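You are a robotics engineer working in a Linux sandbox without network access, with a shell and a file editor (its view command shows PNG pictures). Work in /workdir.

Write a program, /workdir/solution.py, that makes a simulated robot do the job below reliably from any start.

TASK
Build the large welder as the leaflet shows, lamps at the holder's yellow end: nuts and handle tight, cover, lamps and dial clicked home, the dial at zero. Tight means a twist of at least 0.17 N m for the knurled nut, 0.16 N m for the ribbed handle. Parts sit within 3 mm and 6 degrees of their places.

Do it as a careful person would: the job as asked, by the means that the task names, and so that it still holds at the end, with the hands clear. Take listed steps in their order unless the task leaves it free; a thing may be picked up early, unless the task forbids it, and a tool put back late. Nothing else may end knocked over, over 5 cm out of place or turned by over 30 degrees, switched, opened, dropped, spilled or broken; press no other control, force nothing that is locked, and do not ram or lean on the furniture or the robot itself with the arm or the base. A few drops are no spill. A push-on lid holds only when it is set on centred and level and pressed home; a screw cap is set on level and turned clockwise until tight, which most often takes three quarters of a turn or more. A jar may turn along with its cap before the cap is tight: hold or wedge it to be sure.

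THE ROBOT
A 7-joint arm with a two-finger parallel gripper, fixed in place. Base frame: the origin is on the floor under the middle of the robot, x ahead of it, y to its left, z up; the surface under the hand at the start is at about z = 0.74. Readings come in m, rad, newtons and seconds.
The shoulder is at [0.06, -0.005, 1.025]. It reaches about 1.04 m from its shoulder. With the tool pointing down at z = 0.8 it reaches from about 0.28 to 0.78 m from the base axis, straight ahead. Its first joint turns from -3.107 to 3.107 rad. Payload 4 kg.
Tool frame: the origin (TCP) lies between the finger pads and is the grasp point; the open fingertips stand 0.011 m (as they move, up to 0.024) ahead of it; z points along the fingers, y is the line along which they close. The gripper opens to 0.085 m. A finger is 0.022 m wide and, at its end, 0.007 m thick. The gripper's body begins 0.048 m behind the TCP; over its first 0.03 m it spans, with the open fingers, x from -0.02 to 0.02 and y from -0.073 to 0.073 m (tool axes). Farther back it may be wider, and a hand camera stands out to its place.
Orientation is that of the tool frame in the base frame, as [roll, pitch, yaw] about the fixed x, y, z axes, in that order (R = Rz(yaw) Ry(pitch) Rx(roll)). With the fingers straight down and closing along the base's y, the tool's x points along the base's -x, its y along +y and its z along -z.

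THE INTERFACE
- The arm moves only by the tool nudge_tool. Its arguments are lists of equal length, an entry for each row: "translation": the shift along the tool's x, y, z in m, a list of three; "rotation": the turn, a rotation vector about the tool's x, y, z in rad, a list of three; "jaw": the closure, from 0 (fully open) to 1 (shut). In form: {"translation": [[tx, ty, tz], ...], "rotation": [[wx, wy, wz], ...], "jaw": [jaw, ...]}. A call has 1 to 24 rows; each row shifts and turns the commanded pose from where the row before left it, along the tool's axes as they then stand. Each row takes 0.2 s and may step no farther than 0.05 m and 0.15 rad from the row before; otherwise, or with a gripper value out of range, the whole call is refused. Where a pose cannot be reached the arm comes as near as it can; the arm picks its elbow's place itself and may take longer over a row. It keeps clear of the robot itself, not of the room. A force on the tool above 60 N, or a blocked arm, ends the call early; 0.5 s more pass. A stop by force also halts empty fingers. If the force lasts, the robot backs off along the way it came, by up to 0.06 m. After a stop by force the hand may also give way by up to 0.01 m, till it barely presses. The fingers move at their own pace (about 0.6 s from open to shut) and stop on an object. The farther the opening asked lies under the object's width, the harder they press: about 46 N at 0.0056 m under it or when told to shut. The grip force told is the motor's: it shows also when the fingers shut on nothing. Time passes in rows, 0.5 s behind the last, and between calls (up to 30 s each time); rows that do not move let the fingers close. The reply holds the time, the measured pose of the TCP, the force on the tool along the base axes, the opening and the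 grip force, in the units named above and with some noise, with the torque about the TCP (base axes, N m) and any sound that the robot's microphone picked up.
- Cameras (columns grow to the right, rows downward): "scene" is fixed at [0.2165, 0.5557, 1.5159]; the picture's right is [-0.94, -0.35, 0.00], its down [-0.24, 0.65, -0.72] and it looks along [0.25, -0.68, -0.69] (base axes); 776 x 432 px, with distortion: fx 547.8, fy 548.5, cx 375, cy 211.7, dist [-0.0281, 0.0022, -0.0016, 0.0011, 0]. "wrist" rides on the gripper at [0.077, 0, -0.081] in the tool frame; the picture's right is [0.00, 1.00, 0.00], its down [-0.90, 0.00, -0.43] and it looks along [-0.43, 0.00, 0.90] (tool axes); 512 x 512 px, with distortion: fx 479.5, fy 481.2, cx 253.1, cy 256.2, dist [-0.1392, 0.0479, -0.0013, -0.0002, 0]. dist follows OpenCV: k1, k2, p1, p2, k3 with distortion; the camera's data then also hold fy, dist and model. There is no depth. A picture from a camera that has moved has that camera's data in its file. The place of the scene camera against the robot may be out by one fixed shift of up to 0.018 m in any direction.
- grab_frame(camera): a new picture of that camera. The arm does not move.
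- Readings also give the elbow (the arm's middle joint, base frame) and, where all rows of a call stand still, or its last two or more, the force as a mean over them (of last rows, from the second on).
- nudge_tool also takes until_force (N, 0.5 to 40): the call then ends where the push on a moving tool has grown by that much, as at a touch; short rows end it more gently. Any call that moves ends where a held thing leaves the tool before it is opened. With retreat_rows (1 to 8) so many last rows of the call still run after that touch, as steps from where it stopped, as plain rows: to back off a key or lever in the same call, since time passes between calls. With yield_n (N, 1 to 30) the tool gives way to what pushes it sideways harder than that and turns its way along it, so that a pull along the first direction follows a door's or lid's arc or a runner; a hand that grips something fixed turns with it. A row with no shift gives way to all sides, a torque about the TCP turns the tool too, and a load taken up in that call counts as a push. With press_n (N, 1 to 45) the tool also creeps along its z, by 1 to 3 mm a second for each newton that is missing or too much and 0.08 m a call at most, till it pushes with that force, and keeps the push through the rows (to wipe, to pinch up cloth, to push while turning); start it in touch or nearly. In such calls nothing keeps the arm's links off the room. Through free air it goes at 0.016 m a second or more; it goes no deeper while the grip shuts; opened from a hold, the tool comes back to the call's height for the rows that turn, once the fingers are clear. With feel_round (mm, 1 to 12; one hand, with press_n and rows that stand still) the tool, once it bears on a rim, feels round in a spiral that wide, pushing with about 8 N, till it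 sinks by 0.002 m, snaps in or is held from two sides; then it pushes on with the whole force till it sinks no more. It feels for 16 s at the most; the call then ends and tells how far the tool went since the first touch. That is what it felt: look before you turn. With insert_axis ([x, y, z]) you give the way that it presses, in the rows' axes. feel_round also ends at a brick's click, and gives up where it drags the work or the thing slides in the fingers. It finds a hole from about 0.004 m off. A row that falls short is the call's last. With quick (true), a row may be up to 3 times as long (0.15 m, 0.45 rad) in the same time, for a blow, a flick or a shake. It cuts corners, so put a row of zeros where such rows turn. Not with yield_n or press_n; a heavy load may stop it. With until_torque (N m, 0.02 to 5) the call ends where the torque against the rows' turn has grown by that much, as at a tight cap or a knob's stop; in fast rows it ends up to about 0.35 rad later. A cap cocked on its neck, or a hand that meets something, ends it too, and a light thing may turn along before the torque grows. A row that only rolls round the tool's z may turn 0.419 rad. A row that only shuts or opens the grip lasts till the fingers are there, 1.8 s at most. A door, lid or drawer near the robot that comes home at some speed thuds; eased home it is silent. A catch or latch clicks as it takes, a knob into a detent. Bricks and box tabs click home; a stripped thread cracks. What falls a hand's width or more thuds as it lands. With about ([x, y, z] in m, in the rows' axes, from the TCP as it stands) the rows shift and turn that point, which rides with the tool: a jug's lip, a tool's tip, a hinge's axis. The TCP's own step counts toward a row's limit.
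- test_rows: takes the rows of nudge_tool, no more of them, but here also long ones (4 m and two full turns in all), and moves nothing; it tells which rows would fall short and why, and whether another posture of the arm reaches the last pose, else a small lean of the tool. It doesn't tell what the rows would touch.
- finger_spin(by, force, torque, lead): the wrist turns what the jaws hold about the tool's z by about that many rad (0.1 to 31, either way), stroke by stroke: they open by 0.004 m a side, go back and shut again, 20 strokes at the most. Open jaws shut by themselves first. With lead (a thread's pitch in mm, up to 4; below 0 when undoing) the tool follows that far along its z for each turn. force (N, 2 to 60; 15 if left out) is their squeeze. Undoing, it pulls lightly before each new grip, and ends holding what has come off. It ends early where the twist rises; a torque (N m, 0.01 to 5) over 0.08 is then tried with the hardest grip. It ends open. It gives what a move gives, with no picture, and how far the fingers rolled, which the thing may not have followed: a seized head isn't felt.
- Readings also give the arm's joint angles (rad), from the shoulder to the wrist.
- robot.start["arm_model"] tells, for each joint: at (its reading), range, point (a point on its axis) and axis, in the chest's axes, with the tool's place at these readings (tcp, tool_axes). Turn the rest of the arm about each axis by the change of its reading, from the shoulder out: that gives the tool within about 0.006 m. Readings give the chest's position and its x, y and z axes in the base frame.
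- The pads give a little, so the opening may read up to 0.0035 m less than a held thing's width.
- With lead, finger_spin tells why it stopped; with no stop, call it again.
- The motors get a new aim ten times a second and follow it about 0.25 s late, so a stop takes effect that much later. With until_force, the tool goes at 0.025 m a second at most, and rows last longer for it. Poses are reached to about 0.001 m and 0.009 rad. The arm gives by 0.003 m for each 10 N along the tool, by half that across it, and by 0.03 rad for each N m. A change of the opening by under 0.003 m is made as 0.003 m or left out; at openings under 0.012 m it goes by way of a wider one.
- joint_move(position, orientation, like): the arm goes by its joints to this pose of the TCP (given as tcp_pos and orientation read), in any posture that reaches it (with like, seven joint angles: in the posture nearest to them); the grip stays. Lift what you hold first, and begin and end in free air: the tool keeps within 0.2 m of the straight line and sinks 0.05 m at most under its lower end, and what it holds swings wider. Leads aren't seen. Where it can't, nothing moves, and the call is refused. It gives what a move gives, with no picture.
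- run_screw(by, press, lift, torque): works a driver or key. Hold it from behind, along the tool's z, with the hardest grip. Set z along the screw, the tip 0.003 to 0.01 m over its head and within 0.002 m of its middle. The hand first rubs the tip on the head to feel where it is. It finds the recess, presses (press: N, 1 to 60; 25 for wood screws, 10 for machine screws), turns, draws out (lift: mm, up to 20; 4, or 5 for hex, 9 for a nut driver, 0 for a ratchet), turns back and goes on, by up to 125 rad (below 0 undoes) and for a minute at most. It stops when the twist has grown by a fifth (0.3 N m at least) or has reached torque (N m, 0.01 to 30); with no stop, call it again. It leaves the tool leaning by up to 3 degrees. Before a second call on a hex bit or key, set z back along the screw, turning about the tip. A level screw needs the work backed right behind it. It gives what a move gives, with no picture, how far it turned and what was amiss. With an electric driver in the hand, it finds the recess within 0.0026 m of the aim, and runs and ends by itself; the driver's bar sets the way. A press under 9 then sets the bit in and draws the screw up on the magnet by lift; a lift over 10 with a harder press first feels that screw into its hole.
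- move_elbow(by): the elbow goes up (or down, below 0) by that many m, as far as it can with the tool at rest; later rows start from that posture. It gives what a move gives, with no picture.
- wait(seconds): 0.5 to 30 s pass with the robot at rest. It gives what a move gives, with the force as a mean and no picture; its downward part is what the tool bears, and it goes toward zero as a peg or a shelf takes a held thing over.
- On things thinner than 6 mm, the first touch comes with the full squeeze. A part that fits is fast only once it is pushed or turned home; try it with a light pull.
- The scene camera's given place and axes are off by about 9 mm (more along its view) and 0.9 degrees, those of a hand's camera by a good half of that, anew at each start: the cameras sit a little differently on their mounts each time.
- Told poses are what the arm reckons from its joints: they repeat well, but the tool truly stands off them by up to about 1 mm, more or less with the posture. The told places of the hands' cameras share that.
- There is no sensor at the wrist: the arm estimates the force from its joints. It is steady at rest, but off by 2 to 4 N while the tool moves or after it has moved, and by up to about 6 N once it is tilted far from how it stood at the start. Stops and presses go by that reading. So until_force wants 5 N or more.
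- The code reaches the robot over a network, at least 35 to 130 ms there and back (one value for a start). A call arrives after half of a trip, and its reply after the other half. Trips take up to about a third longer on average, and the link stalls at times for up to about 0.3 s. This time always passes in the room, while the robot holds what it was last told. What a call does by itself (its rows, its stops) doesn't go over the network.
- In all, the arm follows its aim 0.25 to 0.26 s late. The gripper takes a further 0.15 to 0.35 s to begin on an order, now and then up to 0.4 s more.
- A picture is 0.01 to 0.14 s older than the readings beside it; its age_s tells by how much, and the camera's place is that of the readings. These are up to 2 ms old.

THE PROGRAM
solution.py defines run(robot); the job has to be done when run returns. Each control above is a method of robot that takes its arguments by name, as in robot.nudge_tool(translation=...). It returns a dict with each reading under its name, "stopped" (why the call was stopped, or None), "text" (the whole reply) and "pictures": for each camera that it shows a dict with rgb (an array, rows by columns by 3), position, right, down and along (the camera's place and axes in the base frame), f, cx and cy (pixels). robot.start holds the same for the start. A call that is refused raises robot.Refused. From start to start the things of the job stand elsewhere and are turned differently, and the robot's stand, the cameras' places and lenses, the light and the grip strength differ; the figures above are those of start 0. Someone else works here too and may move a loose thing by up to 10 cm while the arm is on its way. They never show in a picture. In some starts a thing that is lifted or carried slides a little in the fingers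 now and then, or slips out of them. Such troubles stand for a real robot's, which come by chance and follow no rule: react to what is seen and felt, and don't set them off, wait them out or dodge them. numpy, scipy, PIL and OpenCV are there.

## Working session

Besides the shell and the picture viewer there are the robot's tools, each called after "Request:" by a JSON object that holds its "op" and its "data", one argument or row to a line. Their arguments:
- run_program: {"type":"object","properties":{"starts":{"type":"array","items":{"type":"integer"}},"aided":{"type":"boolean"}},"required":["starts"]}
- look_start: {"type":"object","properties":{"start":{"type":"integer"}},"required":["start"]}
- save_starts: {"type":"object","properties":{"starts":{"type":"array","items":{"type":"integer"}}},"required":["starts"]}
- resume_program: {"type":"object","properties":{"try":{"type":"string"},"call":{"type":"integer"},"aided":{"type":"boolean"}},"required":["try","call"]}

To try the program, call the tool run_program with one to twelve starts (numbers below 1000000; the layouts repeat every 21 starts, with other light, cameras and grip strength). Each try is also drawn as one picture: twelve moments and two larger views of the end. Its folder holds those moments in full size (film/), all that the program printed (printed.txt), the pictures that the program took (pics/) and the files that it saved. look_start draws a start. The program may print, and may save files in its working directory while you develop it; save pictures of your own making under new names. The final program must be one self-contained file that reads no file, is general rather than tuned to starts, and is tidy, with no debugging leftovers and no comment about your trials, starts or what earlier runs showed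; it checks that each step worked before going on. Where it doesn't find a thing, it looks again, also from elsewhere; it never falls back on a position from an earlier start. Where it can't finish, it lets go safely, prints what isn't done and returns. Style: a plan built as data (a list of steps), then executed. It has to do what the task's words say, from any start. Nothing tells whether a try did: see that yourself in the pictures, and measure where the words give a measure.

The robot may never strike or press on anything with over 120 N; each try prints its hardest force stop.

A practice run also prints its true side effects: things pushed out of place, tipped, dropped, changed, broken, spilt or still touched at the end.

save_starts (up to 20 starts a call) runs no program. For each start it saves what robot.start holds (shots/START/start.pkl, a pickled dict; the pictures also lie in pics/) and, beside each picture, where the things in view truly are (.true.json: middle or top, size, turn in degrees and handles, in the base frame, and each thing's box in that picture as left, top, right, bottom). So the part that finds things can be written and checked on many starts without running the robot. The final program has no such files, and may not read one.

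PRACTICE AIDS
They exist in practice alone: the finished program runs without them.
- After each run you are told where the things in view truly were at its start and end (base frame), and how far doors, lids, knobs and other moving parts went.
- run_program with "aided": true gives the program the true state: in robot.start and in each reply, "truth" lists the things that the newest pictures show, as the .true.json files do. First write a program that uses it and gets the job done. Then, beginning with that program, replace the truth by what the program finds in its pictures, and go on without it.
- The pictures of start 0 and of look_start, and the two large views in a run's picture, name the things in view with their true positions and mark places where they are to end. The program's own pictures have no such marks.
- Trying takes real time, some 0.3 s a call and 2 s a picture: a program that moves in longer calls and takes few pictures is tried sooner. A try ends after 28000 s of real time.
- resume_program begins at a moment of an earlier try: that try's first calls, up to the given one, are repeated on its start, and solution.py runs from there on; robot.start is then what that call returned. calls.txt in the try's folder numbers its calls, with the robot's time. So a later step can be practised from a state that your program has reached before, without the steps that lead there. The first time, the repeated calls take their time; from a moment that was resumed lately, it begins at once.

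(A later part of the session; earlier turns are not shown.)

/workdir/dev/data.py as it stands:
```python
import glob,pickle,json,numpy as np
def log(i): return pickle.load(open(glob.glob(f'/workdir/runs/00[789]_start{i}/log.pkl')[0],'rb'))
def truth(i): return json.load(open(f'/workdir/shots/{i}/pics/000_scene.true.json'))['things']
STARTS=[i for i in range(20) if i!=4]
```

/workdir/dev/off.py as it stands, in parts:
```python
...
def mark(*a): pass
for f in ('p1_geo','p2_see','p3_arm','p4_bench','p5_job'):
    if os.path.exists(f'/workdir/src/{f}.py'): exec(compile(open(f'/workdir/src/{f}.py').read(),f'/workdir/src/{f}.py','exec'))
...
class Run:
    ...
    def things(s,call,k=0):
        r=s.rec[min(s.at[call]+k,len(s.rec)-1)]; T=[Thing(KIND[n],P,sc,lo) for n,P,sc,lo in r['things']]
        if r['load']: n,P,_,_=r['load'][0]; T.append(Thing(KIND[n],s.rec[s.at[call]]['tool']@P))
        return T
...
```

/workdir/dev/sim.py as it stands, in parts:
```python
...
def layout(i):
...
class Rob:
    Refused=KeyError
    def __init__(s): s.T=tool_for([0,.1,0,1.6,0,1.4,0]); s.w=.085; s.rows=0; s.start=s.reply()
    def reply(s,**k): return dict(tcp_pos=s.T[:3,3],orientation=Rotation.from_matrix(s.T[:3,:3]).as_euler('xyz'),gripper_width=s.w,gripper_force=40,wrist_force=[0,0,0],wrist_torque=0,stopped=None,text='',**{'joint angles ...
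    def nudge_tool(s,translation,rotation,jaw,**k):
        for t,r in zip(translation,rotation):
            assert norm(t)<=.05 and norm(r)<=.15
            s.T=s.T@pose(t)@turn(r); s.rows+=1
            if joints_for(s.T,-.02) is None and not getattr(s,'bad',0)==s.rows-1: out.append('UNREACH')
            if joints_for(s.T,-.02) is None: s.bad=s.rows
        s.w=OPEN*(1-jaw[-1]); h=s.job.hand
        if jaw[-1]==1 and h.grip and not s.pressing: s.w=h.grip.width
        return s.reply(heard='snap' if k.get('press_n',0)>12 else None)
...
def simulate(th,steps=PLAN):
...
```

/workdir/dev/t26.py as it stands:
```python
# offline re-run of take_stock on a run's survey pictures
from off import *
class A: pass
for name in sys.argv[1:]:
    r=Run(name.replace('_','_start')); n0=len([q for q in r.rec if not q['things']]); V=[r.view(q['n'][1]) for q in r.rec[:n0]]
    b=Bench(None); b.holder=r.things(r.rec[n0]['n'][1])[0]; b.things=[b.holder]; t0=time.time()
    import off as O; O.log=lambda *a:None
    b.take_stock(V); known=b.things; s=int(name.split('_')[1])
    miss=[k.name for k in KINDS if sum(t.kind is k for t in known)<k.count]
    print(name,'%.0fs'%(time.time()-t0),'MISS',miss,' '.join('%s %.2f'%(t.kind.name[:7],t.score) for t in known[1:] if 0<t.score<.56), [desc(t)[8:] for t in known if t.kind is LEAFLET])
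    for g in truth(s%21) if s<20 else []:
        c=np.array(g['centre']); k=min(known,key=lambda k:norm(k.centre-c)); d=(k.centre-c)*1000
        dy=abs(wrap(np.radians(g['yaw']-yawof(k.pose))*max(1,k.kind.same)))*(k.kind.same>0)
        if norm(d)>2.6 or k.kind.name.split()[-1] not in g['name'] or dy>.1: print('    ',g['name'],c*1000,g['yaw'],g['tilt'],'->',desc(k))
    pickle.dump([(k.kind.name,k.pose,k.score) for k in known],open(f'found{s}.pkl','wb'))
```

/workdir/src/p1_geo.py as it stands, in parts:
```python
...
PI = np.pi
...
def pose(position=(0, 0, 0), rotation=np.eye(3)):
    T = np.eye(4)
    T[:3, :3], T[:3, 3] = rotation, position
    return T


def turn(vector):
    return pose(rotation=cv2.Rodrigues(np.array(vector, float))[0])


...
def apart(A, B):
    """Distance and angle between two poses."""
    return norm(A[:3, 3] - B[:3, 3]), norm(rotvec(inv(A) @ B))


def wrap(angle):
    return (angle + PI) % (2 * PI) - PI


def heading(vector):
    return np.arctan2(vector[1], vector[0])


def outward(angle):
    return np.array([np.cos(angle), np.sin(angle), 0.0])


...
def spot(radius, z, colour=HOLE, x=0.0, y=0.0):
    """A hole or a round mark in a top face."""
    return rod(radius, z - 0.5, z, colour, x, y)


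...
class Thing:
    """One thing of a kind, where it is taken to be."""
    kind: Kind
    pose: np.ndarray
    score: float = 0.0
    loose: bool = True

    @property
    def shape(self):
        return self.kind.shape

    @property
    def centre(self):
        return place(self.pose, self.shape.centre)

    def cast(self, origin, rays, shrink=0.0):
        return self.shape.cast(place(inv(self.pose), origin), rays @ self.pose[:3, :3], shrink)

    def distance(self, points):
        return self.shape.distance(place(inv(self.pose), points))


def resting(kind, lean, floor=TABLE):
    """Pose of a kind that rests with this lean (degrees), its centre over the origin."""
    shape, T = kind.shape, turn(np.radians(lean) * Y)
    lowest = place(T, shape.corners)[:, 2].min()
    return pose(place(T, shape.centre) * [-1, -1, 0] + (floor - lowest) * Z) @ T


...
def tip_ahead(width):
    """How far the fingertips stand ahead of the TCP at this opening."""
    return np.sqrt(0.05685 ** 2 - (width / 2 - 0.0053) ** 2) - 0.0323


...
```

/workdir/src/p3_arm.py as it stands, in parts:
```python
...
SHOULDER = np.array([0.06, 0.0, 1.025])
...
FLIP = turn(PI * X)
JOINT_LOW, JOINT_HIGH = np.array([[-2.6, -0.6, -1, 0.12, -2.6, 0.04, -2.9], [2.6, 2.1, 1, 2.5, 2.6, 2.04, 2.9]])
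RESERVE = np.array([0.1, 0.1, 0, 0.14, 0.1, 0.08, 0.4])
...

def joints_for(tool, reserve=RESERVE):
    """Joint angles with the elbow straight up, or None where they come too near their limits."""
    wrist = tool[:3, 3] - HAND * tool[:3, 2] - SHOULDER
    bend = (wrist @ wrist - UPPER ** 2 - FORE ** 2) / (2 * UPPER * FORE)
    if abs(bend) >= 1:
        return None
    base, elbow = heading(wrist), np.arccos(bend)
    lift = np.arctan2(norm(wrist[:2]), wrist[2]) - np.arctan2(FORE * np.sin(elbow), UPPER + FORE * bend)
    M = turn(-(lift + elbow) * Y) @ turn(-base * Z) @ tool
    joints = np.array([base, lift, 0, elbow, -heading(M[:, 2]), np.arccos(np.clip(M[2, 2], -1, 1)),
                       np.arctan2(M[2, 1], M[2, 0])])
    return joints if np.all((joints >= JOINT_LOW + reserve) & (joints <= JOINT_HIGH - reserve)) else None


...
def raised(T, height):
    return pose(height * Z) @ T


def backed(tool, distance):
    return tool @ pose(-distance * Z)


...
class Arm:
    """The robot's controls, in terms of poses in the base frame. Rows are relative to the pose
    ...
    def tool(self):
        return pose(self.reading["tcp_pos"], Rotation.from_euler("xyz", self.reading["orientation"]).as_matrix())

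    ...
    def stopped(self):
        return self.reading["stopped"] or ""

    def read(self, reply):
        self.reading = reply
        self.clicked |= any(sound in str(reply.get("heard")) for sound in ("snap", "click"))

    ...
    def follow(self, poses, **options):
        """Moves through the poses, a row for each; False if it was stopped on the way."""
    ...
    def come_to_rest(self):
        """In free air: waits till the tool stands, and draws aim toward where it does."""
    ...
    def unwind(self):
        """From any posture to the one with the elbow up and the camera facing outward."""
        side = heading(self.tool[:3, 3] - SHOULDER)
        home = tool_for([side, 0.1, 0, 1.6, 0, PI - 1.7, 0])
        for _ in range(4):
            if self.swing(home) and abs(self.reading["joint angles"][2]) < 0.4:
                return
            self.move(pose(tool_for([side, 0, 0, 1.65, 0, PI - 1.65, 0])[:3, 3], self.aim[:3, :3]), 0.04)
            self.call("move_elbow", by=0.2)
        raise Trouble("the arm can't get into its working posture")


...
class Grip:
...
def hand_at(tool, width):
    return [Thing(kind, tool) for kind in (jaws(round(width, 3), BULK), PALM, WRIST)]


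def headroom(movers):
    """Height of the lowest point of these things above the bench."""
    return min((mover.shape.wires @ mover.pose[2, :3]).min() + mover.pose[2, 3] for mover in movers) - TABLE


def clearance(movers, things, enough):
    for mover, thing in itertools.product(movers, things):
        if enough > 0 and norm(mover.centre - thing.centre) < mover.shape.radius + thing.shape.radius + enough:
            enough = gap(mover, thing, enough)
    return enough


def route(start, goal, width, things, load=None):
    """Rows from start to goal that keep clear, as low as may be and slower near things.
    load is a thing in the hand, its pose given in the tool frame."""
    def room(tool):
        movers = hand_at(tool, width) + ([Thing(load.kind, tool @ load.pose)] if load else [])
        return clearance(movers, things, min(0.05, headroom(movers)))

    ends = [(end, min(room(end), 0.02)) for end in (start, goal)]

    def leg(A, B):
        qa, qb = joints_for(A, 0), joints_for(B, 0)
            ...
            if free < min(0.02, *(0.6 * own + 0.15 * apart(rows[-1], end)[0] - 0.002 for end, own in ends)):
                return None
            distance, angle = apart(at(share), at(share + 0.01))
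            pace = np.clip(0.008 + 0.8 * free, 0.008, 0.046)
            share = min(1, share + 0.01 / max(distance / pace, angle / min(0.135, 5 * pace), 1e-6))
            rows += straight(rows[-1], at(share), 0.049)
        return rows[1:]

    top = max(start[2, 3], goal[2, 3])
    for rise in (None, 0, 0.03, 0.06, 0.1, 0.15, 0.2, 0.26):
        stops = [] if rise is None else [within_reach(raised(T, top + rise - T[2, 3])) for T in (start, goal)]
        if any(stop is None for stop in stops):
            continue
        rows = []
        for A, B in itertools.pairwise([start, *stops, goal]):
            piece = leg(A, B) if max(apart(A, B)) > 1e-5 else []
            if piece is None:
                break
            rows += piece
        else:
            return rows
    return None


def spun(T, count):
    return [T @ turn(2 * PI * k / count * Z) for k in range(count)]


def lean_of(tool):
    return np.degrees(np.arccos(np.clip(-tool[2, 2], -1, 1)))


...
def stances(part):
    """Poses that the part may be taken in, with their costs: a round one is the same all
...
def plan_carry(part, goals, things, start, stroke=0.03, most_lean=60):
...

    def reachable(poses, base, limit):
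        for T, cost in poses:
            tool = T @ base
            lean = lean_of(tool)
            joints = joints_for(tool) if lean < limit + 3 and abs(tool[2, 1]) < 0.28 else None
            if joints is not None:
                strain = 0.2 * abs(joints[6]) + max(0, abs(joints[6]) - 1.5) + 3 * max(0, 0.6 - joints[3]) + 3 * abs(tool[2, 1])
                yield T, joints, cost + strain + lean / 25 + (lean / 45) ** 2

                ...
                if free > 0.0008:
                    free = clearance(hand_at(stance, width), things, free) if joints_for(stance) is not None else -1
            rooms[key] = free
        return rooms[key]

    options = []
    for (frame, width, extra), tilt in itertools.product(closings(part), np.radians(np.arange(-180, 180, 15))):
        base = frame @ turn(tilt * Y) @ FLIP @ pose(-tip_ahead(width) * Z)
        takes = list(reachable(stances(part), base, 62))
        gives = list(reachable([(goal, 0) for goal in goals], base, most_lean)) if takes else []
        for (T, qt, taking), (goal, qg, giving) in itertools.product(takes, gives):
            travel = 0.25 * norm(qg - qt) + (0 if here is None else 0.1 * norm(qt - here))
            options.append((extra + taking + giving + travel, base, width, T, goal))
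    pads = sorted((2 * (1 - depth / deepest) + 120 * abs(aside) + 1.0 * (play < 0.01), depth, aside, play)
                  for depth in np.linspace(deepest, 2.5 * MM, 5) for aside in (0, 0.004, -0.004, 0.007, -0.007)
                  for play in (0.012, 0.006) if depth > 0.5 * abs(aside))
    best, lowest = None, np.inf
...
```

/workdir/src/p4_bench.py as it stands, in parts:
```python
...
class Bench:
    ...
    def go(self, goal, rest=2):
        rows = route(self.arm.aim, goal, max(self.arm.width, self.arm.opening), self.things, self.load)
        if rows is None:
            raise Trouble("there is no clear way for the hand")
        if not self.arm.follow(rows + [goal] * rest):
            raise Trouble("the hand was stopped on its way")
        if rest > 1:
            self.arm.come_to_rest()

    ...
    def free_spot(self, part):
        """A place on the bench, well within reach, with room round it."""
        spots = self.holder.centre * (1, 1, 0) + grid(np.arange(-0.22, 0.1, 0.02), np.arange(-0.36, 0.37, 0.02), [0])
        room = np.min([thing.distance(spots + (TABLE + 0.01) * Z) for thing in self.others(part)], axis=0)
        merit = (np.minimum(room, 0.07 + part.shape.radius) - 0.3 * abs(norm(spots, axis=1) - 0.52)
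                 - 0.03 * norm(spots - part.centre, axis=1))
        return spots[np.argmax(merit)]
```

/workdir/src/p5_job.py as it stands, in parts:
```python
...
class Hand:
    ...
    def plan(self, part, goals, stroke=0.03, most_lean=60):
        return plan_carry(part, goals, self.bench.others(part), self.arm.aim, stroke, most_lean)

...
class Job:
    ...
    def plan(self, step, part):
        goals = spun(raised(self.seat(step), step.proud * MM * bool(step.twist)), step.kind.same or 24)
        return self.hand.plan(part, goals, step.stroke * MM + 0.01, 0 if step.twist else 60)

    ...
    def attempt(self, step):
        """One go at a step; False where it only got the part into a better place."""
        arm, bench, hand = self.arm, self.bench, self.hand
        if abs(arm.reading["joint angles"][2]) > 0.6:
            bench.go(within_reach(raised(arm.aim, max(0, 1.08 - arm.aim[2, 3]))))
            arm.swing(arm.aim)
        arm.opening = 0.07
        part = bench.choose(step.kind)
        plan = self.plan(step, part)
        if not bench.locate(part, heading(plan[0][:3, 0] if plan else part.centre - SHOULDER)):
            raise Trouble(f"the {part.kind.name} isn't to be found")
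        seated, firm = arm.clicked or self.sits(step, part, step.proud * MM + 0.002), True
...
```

```bash
cd /workdir; cat /tmp/a.txt /tmp/b.txt | cut -c1-700; ps aux | grep sim.py | head -3; python3 dev/s.py 013 7 "heat shield" 1 | head -30
```

```text
0 718s 3010 1heater:15; 2nut:stage(knur); 2nut:15; thermos:!there is no clear way for the hand; FAIL thermostat (528.0 -46.0 759.0) yaw 88.0 lean 0.0; cooler:30; cooler:!there is no clear way for the hand; white l:stage(red ); white l:!the white lamp can't be gripped where it is; FAIL white lamp (738.7 -21.3 747.5) yaw 32.0 lean 90.0; red lam:!the red lamp can't be gripped where it is; FAIL red lamp (500.1 150.0 747.5) yaw 120.0 lean 90.0; handle:stage; handle:30; handle:stage; handle:30
3 116s 2728 2nut:stage(knur); 2nut:15; thermos:15; cooler:15; dial:30; white l:!the white lamp can't be gripped where it is; FAIL white lamp (624.9 -104.0 747.5) yaw -149.5 lean 90.0; red lam:stage; red lam:45; handle:stage; handle:45
4 295s 2795 1nut:stage(knur); 1nut:15; dial:26; white l:!the white lamp can't be gripped where it is; FAIL white lamp (675.0 -241.3 747.5) yaw 178.3 lean 90.0; red lam:!the red lamp can't be gripped where it is; FAIL red lamp (705.1 -165.1 747.5) yaw -63.5 lean 90.0; handle:stage; handle:33
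7 249s 2956 2nut:stage(knur); 2nut:15; thermos:11; cooler:16; dial:15; white l:!the white lamp can't be gripped where it is; FAIL white lamp (686.8 -219.4 747.5) yaw -172.6 lean 90.0; red lam:!the red lamp can't be gripped where it is; FAIL red lamp (634.9 -114.2 747.5) yaw 157.5 lean 90.0; handle:!the handle can't be gripped where it is; FAIL handle (662.6 -604.6 755.9) yaw -158.3 lean 90.0
8 237s 2663 2nut:stage(knur); 2nut:15; cooler:45; dial:15; white l:!the white lamp can't be gripped where it is; FAIL white lamp (747.1 -171.7 747.5) yaw -20.3 lean 90.0; red lam:!the red lamp can't be gripped where it is; FAIL red lamp (734.0 -88.0 747.5) yaw -56.0 lean 90.0; handle:stage; handle:30
11 258s 2711 2nut:stage(knur); 2nut:15; thermos:16; dial:15; white l:!the white lamp can't be gripped where it is; FAIL white lamp (754.7 -110.9 747.5) yaw 178.5 lean 90.0; red lam:!the red lamp can't be gripped where it is; FAIL red lamp (626.7 -86.3 747.5) yaw 93.7 lean 90.0; handle:stage; handle:33
agent     5017  0.0  0.0   4320  2692 ?        S    21:03   0:00 grep sim.py
 194 == heat shield cpu 36 [-0.44, 0.82, -0.09, 1.0, 0.13, 1.46, 0.35]
 198 seen heat shield (420.6 184.6 747.5) yaw 8.2 lean 0.0 s 0.73 [-0.5 0.2 0.1 | 0 0 1] 
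 200 last 0.67 [0.0 0.2 0.0 | 0 0 -1] lean 0
 203 gripped 48.0/48.0 40N [0.1 -0.0 0.0 | 2 -1 3]
 204 hand [-0.3 -0.0 -0.0 e 0.74
 205 STOP stopped in row 6: the held thing left the tool; the commanded pose is [0.4 0.2 -1.8 | 4 -3 2] [ 2.7 0.3 -0.6]
 205 TROUBLE the heat shield doesn't come up
 210 seen heat shield (421.5 185.0 747.7) yaw 8.8 lean 0.0 s 0.77 [0.8 0.0 0.3 | 0 0 10] 
 212 last 0.64 [-0.2 0.1 0.0 | 0 0 0] lean 0
 215 gripped 48.0/48.0 40N [0.4 0.6 -0.4 | -1 -0 5]
 216 hand [-0.3 -0.0 0.0 e 0.71
 219 hand [-0.1 0.0 0.0 e 0.64
 219 base [-0.0 -0.0 0.0 | -0 0 -1] arm [0.4 0.0 -0.5 | 1 -3 1]
 221 hand [-0.1 -0.0 0.0 e 0.67
 221 base [-0.0 0.1 0.0 | -0 0 -1] arm [0.7 0.1 -0.2 | 1 -3 2]
 223 down 0.1 [0.5 0.2 0.1 | -2 1 3] [ 2.3 -2.1 1.4]
 230 rebase [-1.1 -0.4 0.0 | -0 0 0]
 230 check 0.81 [-0.3 1.2 -0.2 | 0 -0 1]
```

```bash
cd /workdir/dev && export OMP_NUM_THREADS=1 OPENBLAS_NUM_THREADS=1
cat > t27.py <<'E'
from sim import *
import cProfile,pstats
th=layout(7); job=simulate(th,PLAN[:16]); b=job.bench
lamp=[t for t in b.things if t.kind is WHITE_LAMP][0]; spot=pose(b.free_spot(lamp)); print(spot[:3,3])
st=Thing(WHITE_LAMP,spot@resting(WHITE_LAMP,0)); t0=time.time(); print('stand->seat',bool(job.plan(PLAN[16],st)),time.time()-t0)
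pr=cProfile.Profile(); pr.enable()
for T in spun(spot,12)[:6]:
    t0=time.time(); p=job.hand.plan(Thing(WHITE_LAMP,T@resting(WHITE_LAMP,90)),spun(st.pose,24)); print(p and (lean_of(p[0]),lean_of(p[2]@p[1].tool)),'%.1fs'%(time.time()-t0))
pr.disable(); pstats.Stats(pr).sort_stats('cumtime').print_stats(10)
E
timeout 400 python3 t27.py 2>&1 | cut -c1-130 | grep -v "^$" | head -40
```

```text
[ 0.41 -0.32  0.  ]
stand->seat True 0.11371135711669922
None 0.1s
None 0.1s
None 0.5s
None 0.3s
None 0.1s
None 0.1s
         1092966 function calls in 1.083 seconds
   Ordered by: cumulative time
   List reduced from 97 to 10 due to restriction <10>
   ncalls  tottime  percall  cumtime  percall filename:lineno(function)
        6    0.000    0.000    1.081    0.180 /workdir/src/p5_job.py:52(plan)
        6    0.067    0.011    1.081    0.180 /workdir/src/p3_arm.py:267(plan_carry)
    13428    0.013    0.000    0.639    0.000 /workdir/src/p3_arm.py:281(room)
      218    0.030    0.000    0.545    0.003 /workdir/src/p3_arm.py:186(clearance)
     3672    0.037    0.000    0.374    0.000 /workdir/src/p1_geo.py:306(gap)
     5456    0.008    0.000    0.236    0.000 /workdir/src/p1_geo.py:295(distance)
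     1741    0.023    0.000    0.231    0.000 /workdir/src/p3_arm.py:272(reachable)
     5968    0.079    0.000    0.177    0.000 /workdir/src/p1_geo.py:187(distance)
     2472    0.052    0.000    0.145    0.000 /workdir/src/p3_arm.py:17(joints_for)
    12068    0.011    0.000    0.128    0.000 /workdir/src/p1_geo.py:32(turn)
```

```bash
cd /workdir/dev && export OMP_NUM_THREADS=1 OPENBLAS_NUM_THREADS=1 && cat > t28.py <<'E'
from off import *
spot=pose((.41,-.32,0)); K=WHITE_LAMP; w=.0156
def ik(T):
    q=joints_for(T,-5); return None if q is None else (np.round(q,2),joints_for(T) is not None)
for tilt in (45,-45):
    base=pose(.018*Z)@turn(np.radians(tilt)*Y)@FLIP@pose(-tip_ahead(w)*Z)
    print('tilt',tilt)
    for aside in (0,.004,-.004):
        g=base@pose((aside,0,.003))
        L=min([T for T in spun(spot@resting(K,90),24)],key=lambda T:lean_of(T@g))
        print(' aside',aside,'take lean %.0f'%lean_of(L@g),[round(1000*headroom([m]),1) for m in hand_at(L@g,w)],'give',[round(1000*headroom([m]),1) for m in hand_at(spot@resting(K,0)@g,w)])
    for k,T in enumerate(spun(spot@resting(K,0),8)): print('   ',k,ik(T@g))
E
python3 t28.py
```

```text
tilt 45
 aside 0 take lean 45 [np.float64(-0.3), np.float64(40.7), np.float64(96.3)] give [np.float64(9.9), np.float64(12.0), np.float64(106.5)]
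 aside 0.004 take lean 45 [np.float64(2.5), np.float64(43.5), np.float64(99.1)] give [np.float64(7.0), np.float64(9.2), np.float64(103.7)]
 aside -0.004 take lean 45 [np.float64(-3.2), np.float64(37.8), np.float64(93.5)] give [np.float64(12.7), np.float64(14.8), np.float64(109.3)]
    0 (array([-0.5 ,  1.24,  0.  ,  0.9 ,  0.35,  1.72,  0.43]), True)
    1 (array([-0.3 ,  1.  ,  0.  ,  1.52,  0.74,  1.18,  0.59]), True)
    2 (array([-0.25,  0.84,  0.  ,  2.15,  1.67,  0.76,  0.21]), True)
    3 (array([-0.7 ,  0.86,  0.  ,  2.52,  3.07,  1.03, -0.02]), False)
    4 (array([-1.22,  0.83,  0.  ,  2.21, -1.83,  0.76, -0.13]), True)
    5 (array([-1.2 ,  0.98,  0.  ,  1.59, -0.8 ,  1.11, -0.58]), True)
    6 (array([-1.01,  1.21,  0.  ,  0.96, -0.39,  1.66, -0.46]), True)
    7 (array([-0.76,  1.37,  0.  ,  0.57, -0.02,  1.98, -0.03]), False)
tilt -45
 aside 0 take lean 45 [np.float64(-0.3), np.float64(1.8), np.float64(96.3)] give [np.float64(9.9), np.float64(50.9), np.float64(106.5)]
 aside 0.004 take lean 45 [np.float64(-3.2), np.float64(-1.0), np.float64(93.5)] give [np.float64(12.7), np.float64(53.7), np.float64(109.3)]
 aside -0.004 take lean 45 [np.float64(2.5), np.float64(4.6), np.float64(99.1)] give [np.float64(7.0), np.float64(48.0), np.float64(103.7)]
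    0 (array([-1.23,  0.85,  0.  ,  2.22, -1.84,  0.76,  3.04]), False)
    1 (array([-1.21,  0.99,  0.  ,  1.58, -0.8 ,  1.11,  2.57]), False)
    2 (array([-1.01,  1.23,  0.  ,  0.93, -0.39,  1.67,  2.68]), False)
    3 (array([-0.76,  1.4 ,  0.  ,  0.51, -0.02,  2.01,  3.11]), False)
    4 (array([-0.5 ,  1.26,  0.  ,  0.86,  0.35,  1.73, -2.72]), False)
    5 (array([-0.29,  1.02,  0.  ,  1.51,  0.74,  1.18, -2.56]), False)
    6 (array([-0.23,  0.86,  0.  ,  2.15,  1.67,  0.76, -2.95]), False)
    7 (array([-0.7 ,  0.89,  0.  ,  2.54,  3.07,  1.07,  3.11]), False)
```

```bash
cd /workdir && cat > dev/ed.py <<'E'
def sub(f,a,b,n=1):
    f='/workdir/src/'+{'1':'p1_geo','2':'p2_see','3':'p3_arm','4':'p4_bench','5':'p5_job'}[str(f)]+'.py'
    s=open(f).read(); assert s.count(a)>=1,(f,a); assert s.count(a)==1 or n!=1,('many',f,a); open(f,'w').write(s.replace(a,b))
E
cd dev && python3 - <<'E'
from ed import sub
sub(3,"0.1, 0.08, 0.4])","0.1, 0.08, 0.17])")
sub(3,"    def leg(A, B):","    def leg(A, B, widening):")
sub(3,"0.6 * own + 0.15 * apart(","0.6 * own + widening * apart(")
sub(3,"    for rise in (None, 0, 0.03, 0.06, 0.1, 0.15, 0.2, 0.26):","    for widening, rise in itertools.product((0.15, 0.02), (None, 0, 0.03, 0.06, 0.1, 0.15, 0.2, 0.26)):")
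sub(3,"piece = leg(A, B) if","piece = leg(A, B, widening) if")
sub(3,'''                if free > 0.0008:
                    free = clearance(hand_at(stance, width), things, free) if joints_for(stance) is not None else -1
''','''                if free > 0.0008:
                    free = clearance(hand_at(stance, width), things, free) if joints_for(stance) is not None else -1
            for height, start in itertools.product((0.06, 0.1, 0.14), (tool, backed(tool, 0.045))):
                if free > 0.0008:
                    free = clearance(hand_at(raised(start, height), grip.opening), things, free + height / 30) - height / 30
''')
sub(5,'''                troubles.append(trouble)
''','''                troubles.append(str(trouble))
                if troubles.count(troubles[-1]) > 3:
                    break
''')
E
export OMP_NUM_THREADS=1 OPENBLAS_NUM_THREADS=1; (timeout 500 python3 sim.py -v 3 4 0 > /tmp/a.txt 2>&1 &  timeout 500 python3 sim.py -v 7 8 11 > /tmp/b.txt 2>&1; wait); cat /tmp/a.txt /tmp/b.txt | cut -c1-600
```

```text
3 72s 2707 2nut:stage(knur); 2nut:15; thermos:15; cooler:15; dial:30; white l:stage; white l:15; white l:60; red lam:stage; red lam:60; handle:stage; handle:45
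4 69s 2731 1nut:stage(knur); 1nut:15; dial:26; white l:stage; white l:60; red lam:stage; red lam:60; handle:stage; handle:33
0 134s 2716 1heater:15; 2nut:stage(knur); 2nut:15; thermos:!the thermostat can't be gripped where it is; FAIL thermostat (528.0 -46.0 759.0) yaw 88.0 lean 0.0; cooler:30; white l:stage; white l:60; red lam:stage; red lam:60; handle:stage; handle:30; handle:stage; handle:45
7 78s 2612 2nut:stage(knur); 2nut:15; thermos:11; cooler:16; dial:15; white l:stage; white l:60; red lam:stage; red lam:60; handle:!the handle can't be gripped where it is; FAIL handle (662.6 -604.6 755.9) yaw -158.3 lean 90.0
8 64s 2685 2nut:stage(knur); 2nut:15; cooler:45; dial:15; white l:stage; white l:15; white l:60; red lam:stage; red lam:60; handle:stage; handle:30
11 90s 2673 2nut:stage(knur); 2nut:15; thermos:6; dial:15; white l:stage; white l:15; white l:60; red lam:stage; red lam:60; handle:stage; handle:33
```

```bash
cd /workdir/dev && python3 - <<'E'
from ed import sub
sub(3,'''def joints_for(tool, reserve=RESERVE):
    """Joint angles with the elbow straight up, or None where they come too near their limits."""
''','''def joints_for(tool, reserve=RESERVE, like=np.zeros(7)):
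    """Joint angles with the elbow straight up, or None where they come too near their limits.
    The wrist may bend either way; the one nearer to like is taken."""
''')
sub(3,'''    joints = np.array([base, lift, 0, elbow, -heading(M[:, 2]), np.arccos(np.clip(M[2, 2], -1, 1)),
                       np.arctan2(M[2, 1], M[2, 0])])
    return joints if np.all((joints >= JOINT_LOW + reserve) & (joints <= JOINT_HIGH - reserve)) else None
''','''    roll, pitch, spin = -heading(M[:, 2]), np.arccos(np.clip(M[2, 2], -1, 1)), np.arctan2(M[2, 1], M[2, 0])
    ways = np.array([[base, lift, 0, elbow, roll, pitch, spin],
                     [base, lift, 0, elbow, wrap(roll + PI), -pitch, wrap(spin + PI)]])
    ways = ways[((ways >= JOINT_LOW + reserve) & (ways <= JOINT_HIGH - reserve)).all(1) & (True, abs(roll) > 2.1)]
    return min(ways, key=lambda joints: abs(joints - like)[4:].sum(), default=None)
''')
sub(3,"0.12, -2.6, 0.04, -2.9]","0.12, -2.6, -1.4, -2.9]")
sub(3,'''def route(start, goal, width, things, load=None):
    """Rows from start to goal that keep clear, as low as may be and slower near things.
''','''def route(start, posture, goal, width, things, load=None):
    """Rows from start (joints at posture) to goal that keep clear, as low as may be and slower near things.
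''')
sub(3,'''    def leg(A, B, widening):
        qa, qb = joints_for(A, 0), joints_for(B, 0)
''','''    def leg(A, qa, B, qb, widening):
''')
sub(3,'''        rows = []
        for A, B in itertools.pairwise([start, *stops, goal]):
            piece = leg(A, B, widening) if max(apart(A, B)) > 1e-5 else []
''','''        rows, chain = [], [start, *stops, goal]
        joints = [joints_for(T, 0, posture if 2 * k < len(chain) else final) for k, T in enumerate(chain)]
        for (A, qa), (B, qb) in itertools.pairwise(zip(chain, joints)):
            piece = leg(A, qa, B, qb, widening) if max(apart(A, B)) > 1e-5 else []
''')
sub(3,'''    top = max(start[2, 3], goal[2, 3])
''','''    top, final = max(start[2, 3], goal[2, 3]), joints_for(goal, like=posture / 2)
    final = posture if final is None else final
''')
sub(3,'''    @property
    def force(self):''','''    @property
    def joints(self):
        return np.array(self.reading["joint angles"])

    @property
    def force(self):''')
sub(3,'abs(self.reading["joint angles"][2]) < 0.4','abs(self.joints[2]) < 0.4')
sub(5,'abs(arm.reading["joint angles"][2])','abs(arm.joints[2])')
sub(4,"route(self.arm.aim, goal,","route(self.arm.aim, self.arm.joints, goal,")
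sub(3,'''abs(tool[2, 1]) < 0.28 else None''','''abs(tool[2, 1]) < slant else None''')
sub(3,'''    def reachable(poses, base, limit):''','''    def reachable(poses, base, limit, slant=0.28):''')
sub(3,'''reachable(stances(part), base, 62))''','''reachable(stances(part), base, 62, 0.55))''')
sub(3,'''+ 3 * max(0, 0.6 - joints[3]) + 3 * abs(tool[2, 1])
''','''+ 3 * max(0, 0.6 - joints[3]) + 3 * abs(tool[2, 1])
''')
s=open('sim.py').read()
s=s.replace("**{'joint angles':[0]*7,","**{'joint angles':s.q,").replace("s.w=.085; s.rows=0;","s.w=.085; s.rows=0; s.q=joints_for(s.T);")
s=s.replace("            if joints_for(s.T,-.02) is None and","            q=joints_for(s.T,-.02,s.q); s.q=s.q if q is None else q\n            if joints_for(s.T,-.02) is None and")
open('sim.py','w').write(s)
E
cat > e9.py <<'E'
# appended to the sources: tries both wrist branches in free air
def log(*a): pass
def run(robot):
    np.set_printoptions(precision=2,suppress=True,linewidth=200)
    arm=Arm(robot); arm.unwind(); rng=np.random.default_rng(int(arm.reading['t']*100)); f=open('log.txt','w'); n=0
    while n<40:
        r,az=rng.uniform(.4,.8),rng.uniform(-.8,.5); lean=rng.choice([0,.52,.79,-.52,-.79,-1.05,-.79]); yaw=az+rng.uniform(-2.8,2.8)*rng.choice([.3,1])
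        T=pose(SHOULDER*(1,1,0)+r*outward(az)+(.76+rng.choice([0,.12]))*Z)@turn(yaw*Z)@turn(lean*Y)@FLIP
        T=raised(T,.17)
        q=joints_for(T,like=arm.joints/2)
        if q is None or (T[:3,3]-.3*T[:3,2])[0]>.72 or T[0,3]>.72: continue
        n+=1; rows=route(arm.aim,arm.joints,T,.07,[]); t0=arm.reading['t']
        if rows is None: print('noroute',file=f); continue
        ok=arm.follow(rows+[T]*2); e=apart(arm.tool,T); arm.come_to_rest()
        print(ok,len(rows),'%.1fs'%(arm.reading['t']-t0-.2*len(rows)),'err %.1f %.0f'%(e[0]*1000,e[1]*1000),q[[3,4,5,6]],arm.joints[2:],arm.stopped[:60],file=f,flush=True)
        if not ok or abs(arm.joints[2])>.6: arm.unwind()
E
cat ../src/p1_geo.py ../src/p2_see.py ../src/p3_arm.py e9.py | grep -v "#DEV" > ../solution.py
```

```text
(no output)
```

Request:
{"op": "run_program", "data": {
  "starts": [1],
  "aided": true
}}

```text
start 1: the program ran to its end; ended at 189 s after 55 calls; force stops 0; side effects: none; picture: runs/014_start1/film.png
truly, at the start (base frame, m): large heating plate middle [0.51, 0.014, 0.805], turned -66.0 degrees; cartridge heater middle [0.461, -0.174, 0.772], turned -113.0 degrees; cartridge heater middle [0.643, -0.261, 0.772], turned 126.0 degrees; temperature probe middle [0.52, -0.247, 0.77], turned -161.0 degrees; ceramic spacer middle [0.622, 0.088, 0.752], turned 98.0 degrees; short spacer middle [0.787, 0.138, 0.747], turned 163.0 degrees; ceramic spacer middle [0.612, 0.041, 0.752], turned 12.0 degrees; short spacer middle [0.64, -0.198, 0.747], turned -46.0 degrees; heat shield middle [0.4, -0.269, 0.747], turned 165.0 degrees; mounting flange middle [0.471, -0.454, 0.747], turned -75.0 degrees; long-spindle thermostat middle [0.712, -0.23, 0.759],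 turned -27.0 degrees; finned cooler middle [0.65, -0.569, 0.748], turned -10.0 degrees; knurled nut middle [0.478, -0.589, 0.746], turned 72.0 degrees; knurled nut middle [0.486, -0.668, 0.746], turned 59.0 degrees; large welder cover middle [0.623, -0.419, 0.76], turned -106.0 degrees; red panel lamp middle [0.643, -0.192, 0.762], turned -177.0 degrees
truly, at the end (base frame, m): large heating plate middle [0.483, 0.036, 0.805], turned -88.0 degrees; cartridge heater middle [0.461, -0.174, 0.772], turned -113.0 degrees; cartridge heater middle [0.643, -0.261, 0.772], turned 126.0 degrees; temperature probe middle [0.52, -0.247, 0.77], turned -161.0 degrees; ceramic spacer middle [0.622, 0.088, 0.752], turned 98.0 degrees; short spacer middle [0.787, 0.138, 0.747], turned 163.0 degrees; ceramic spacer middle [0.612, 0.041, 0.752], turned 12.0 degrees; short spacer middle [0.64, -0.198, 0.747], turned -46.0 degrees; heat shield middle [0.4, -0.269, 0.747], turned 165.0 degrees; mounting flange middle [0.471, -0.454, 0.747], turned -75.0 degrees; long-spindle thermostat middle [0.712, -0.23, 0.759], turned -27.0 degrees; finned cooler middle [0.65, -0.569, 0.748], turned -10.0 degrees; knurled nut middle [0.478, -0.589, 0.746], turned 72.0 degrees; knurled nut middle [0.486, -0.668, 0.746], turned 59.0 degrees; large welder cover middle [0.623, -0.419, 0.76], turned -106.0 degrees; red panel lamp middle [0.643, -0.192, 0.762], turned -177.0 degrees
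```

```bash
cd /workdir && cat runs/014_start1/log.txt | cut -c1-200 | head -60; wc -l src/*.py dev/harness.py dev/sim.py
```

```text
True 16 1.0s err 0.2 2 [1.33 0.   1.17 0.14] [-0.47  1.32  0.32  1.2  -0.1 ] 
True 5 1.1s err 0.9 3 [ 2.34 -0.56  0.2   0.75] [-0.89  2.32  0.45  0.19 -0.25] 
True 17 1.0s err 0.4 3 [1.91 0.85 1.15 0.75] [-0.36  1.9   0.97  1.29  0.63] 
True 26 1.6s err 1.0 6 [ 2.32 -0.48 -0.79  0.15] [ 0.59  2.33 -0.14 -0.68 -0.32] 
True 6 1.0s err 0.7 2 [ 2.06  0.2   0.25 -0.28] [-0.14  2.06  0.36  0.27 -0.43] 
True 9 1.0s err 1.4 5 [ 1.67  0.56  1.13 -1.55] [ 0.13  1.68  0.52  1.11 -1.51] 
True 8 0.9s err 0.8 3 [ 1.54  0.    1.08 -0.37] [-0.22  1.53  0.13  1.08 -0.48] 
True 7 1.0s err 0.9 6 [1.25 0.32 1.78 0.39] [-0.15  1.24  0.39  1.81  0.31] 
True 7 1.0s err 0.5 6 [ 1.31 -0.21  1.59 -0.38] [-0.1   1.3  -0.15  1.58 -0.43] 
True 10 1.0s err 0.5 1 [1.28 0.   1.42 0.56] [-0.39  1.27  0.18  1.44  0.42] 
True 11 1.0s err 1.1 2 [ 1.81 -0.9   0.5   1.24] [-0.45  1.8  -0.6   0.4   1.  ] 
True 12 1.0s err 0.8 3 [ 1.31  1.47  0.76 -2.01] [ 1.11  1.33 -0.27  0.32 -0.89] 
True 9 1.1s err 0.4 7 [ 2.08  1.03  0.69 -1.61] [ 0.22  2.08  1.02  0.68 -1.6 ] 
True 16 1.0s err 1.0 4 [ 0.72 -0.72  1.85 -1.2 ] [-0.05  0.71 -0.69  1.85 -1.22] 
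True 11 1.0s err 0.4 5 [ 1.56 -0.76  0.54 -2.07] [ 0.22  1.57 -0.93  0.61 -1.95] 
True 6 1.0s err 0.5 5 [ 1.78 -0.94  0.96 -1.4 ] [ 0.01  1.79 -0.95  0.96 -1.4 ] 
True 22 1.0s err 0.5 2 [ 2.05  0.97  0.44 -1.3 ] [-0.15  2.04  0.99  0.45 -1.32] 
True 9 1.0s err 0.6 5 [ 1.77 -0.51  0.46  0.86] [-0.63  1.75  0.3   0.44  0.16] 
True 16 1.1s err 0.6 5 [ 2.18 -0.8  -0.76  0.31] [ 0.48  2.2  -0.59 -0.58 -0.02] 
True 6 1.0s err 0.7 4 [ 2.14  0.3  -0.66 -0.13] [ 0.24  2.15  0.42 -0.72 -0.33] 
True 11 1.0s err 1.0 4 [ 1.9   0.33  0.71 -0.65] [-0.09  1.9   0.34  0.71 -0.65] 
True 25 1.7s err 1.0 5 [1.76 0.6  0.53 2.06] [-0.62  1.74  1.05  0.75  1.72] 
True 10 0.9s err 0.5 3 [ 1.38  0.54  1.31 -1.66] [ 0.15  1.39  0.47  1.28 -1.61] 
True 6 1.0s err 0.3 2 [ 2.02  1.3   1.08 -2.22] [ 0.18  2.02  1.27  1.02 -2.2 ] 
True 7 1.0s err 0.4 5 [ 1.76  0.77  1.38 -2.12] [ 0.35  1.77  0.69  1.3  -2.03] 
True 9 1.0s err 0.7 4 [ 1.99  1.47  0.56 -2.11] [ 0.29  1.99  1.36  0.42 -2.05] 
True 21 1.0s err 0.5 3 [0.52 0.52 1.76 1.5 ] [-0.3   0.5   0.76  1.81  1.45] 
True 25 1.5s err 0.8 8 [ 1.49 -0.69  1.41 -0.79] [-0.16  1.48 -0.6   1.37 -0.86] 
True 9 1.0s err 0.6 7 [ 0.41  0.    1.64 -0.31] [ 0.05  0.41 -0.05  1.64 -0.29] 
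True 29 2.5s err 2.0 6 [1.68 0.47 0.88 2.11] [-0.65  1.66  0.74  0.99  1.9 ] 
True 13 1.0s err 0.5 4 [ 2.11  1.24  0.8  -2.29] [ 0.62  2.13  1.01  0.55 -2.09] 
True 11 1.0s err 0.9 1 [ 1.13 -0.79  0.97  1.32] [-0.07  1.13 -0.74  0.95  1.29] 
True 8 1.2s err 0.3 3 [ 2.02 -0.74 -0.65  0.37] [ 0.01  2.02 -0.73 -0.65  0.36] 
True 11 1.2s err 0.8 3 [ 2.32 -1.78  0.54  2.42] [-1.11  2.29 -0.33 -0.1   1.07] 
True 12 1.0s err 0.6 5 [ 1.49 -1.27  0.97  1.91] [-0.16  1.49 -1.19  0.9   1.88] 
True 6 1.0s err 0.6 2 [ 1.71 -1.34  0.37  1.71] [ 0.02  1.71 -1.36  0.38  1.73] 
True 24 1.6s err 0.7 1 [ 1.13  0.59  1.66 -2.36] [ 1.2   1.15 -0.24  1.55 -1.74] 
True 5 0.9s err 0.7 4 [ 1.7  -0.26  0.72  0.5 ] [-0.08  1.69 -0.22  0.72  0.46] 
True 3 1.0s err 0.4 6 [ 2.04 -0.73  0.28  0.9 ] [-0.32  2.03 -0.59  0.25  0.77] 
True 10 1.0s err 1.0 3 [ 1.26 -0.95  0.63  1.42] [-0.35  1.25 -0.55  0.51  1.18] 
  340 src/p1_geo.py
  384 src/p2_see.py
  326 src/p3_arm.py
  214 src/p4_bench.py
  371 src/p5_job.py
   51 dev/harness.py
   69 dev/sim.py
 1755 total
```

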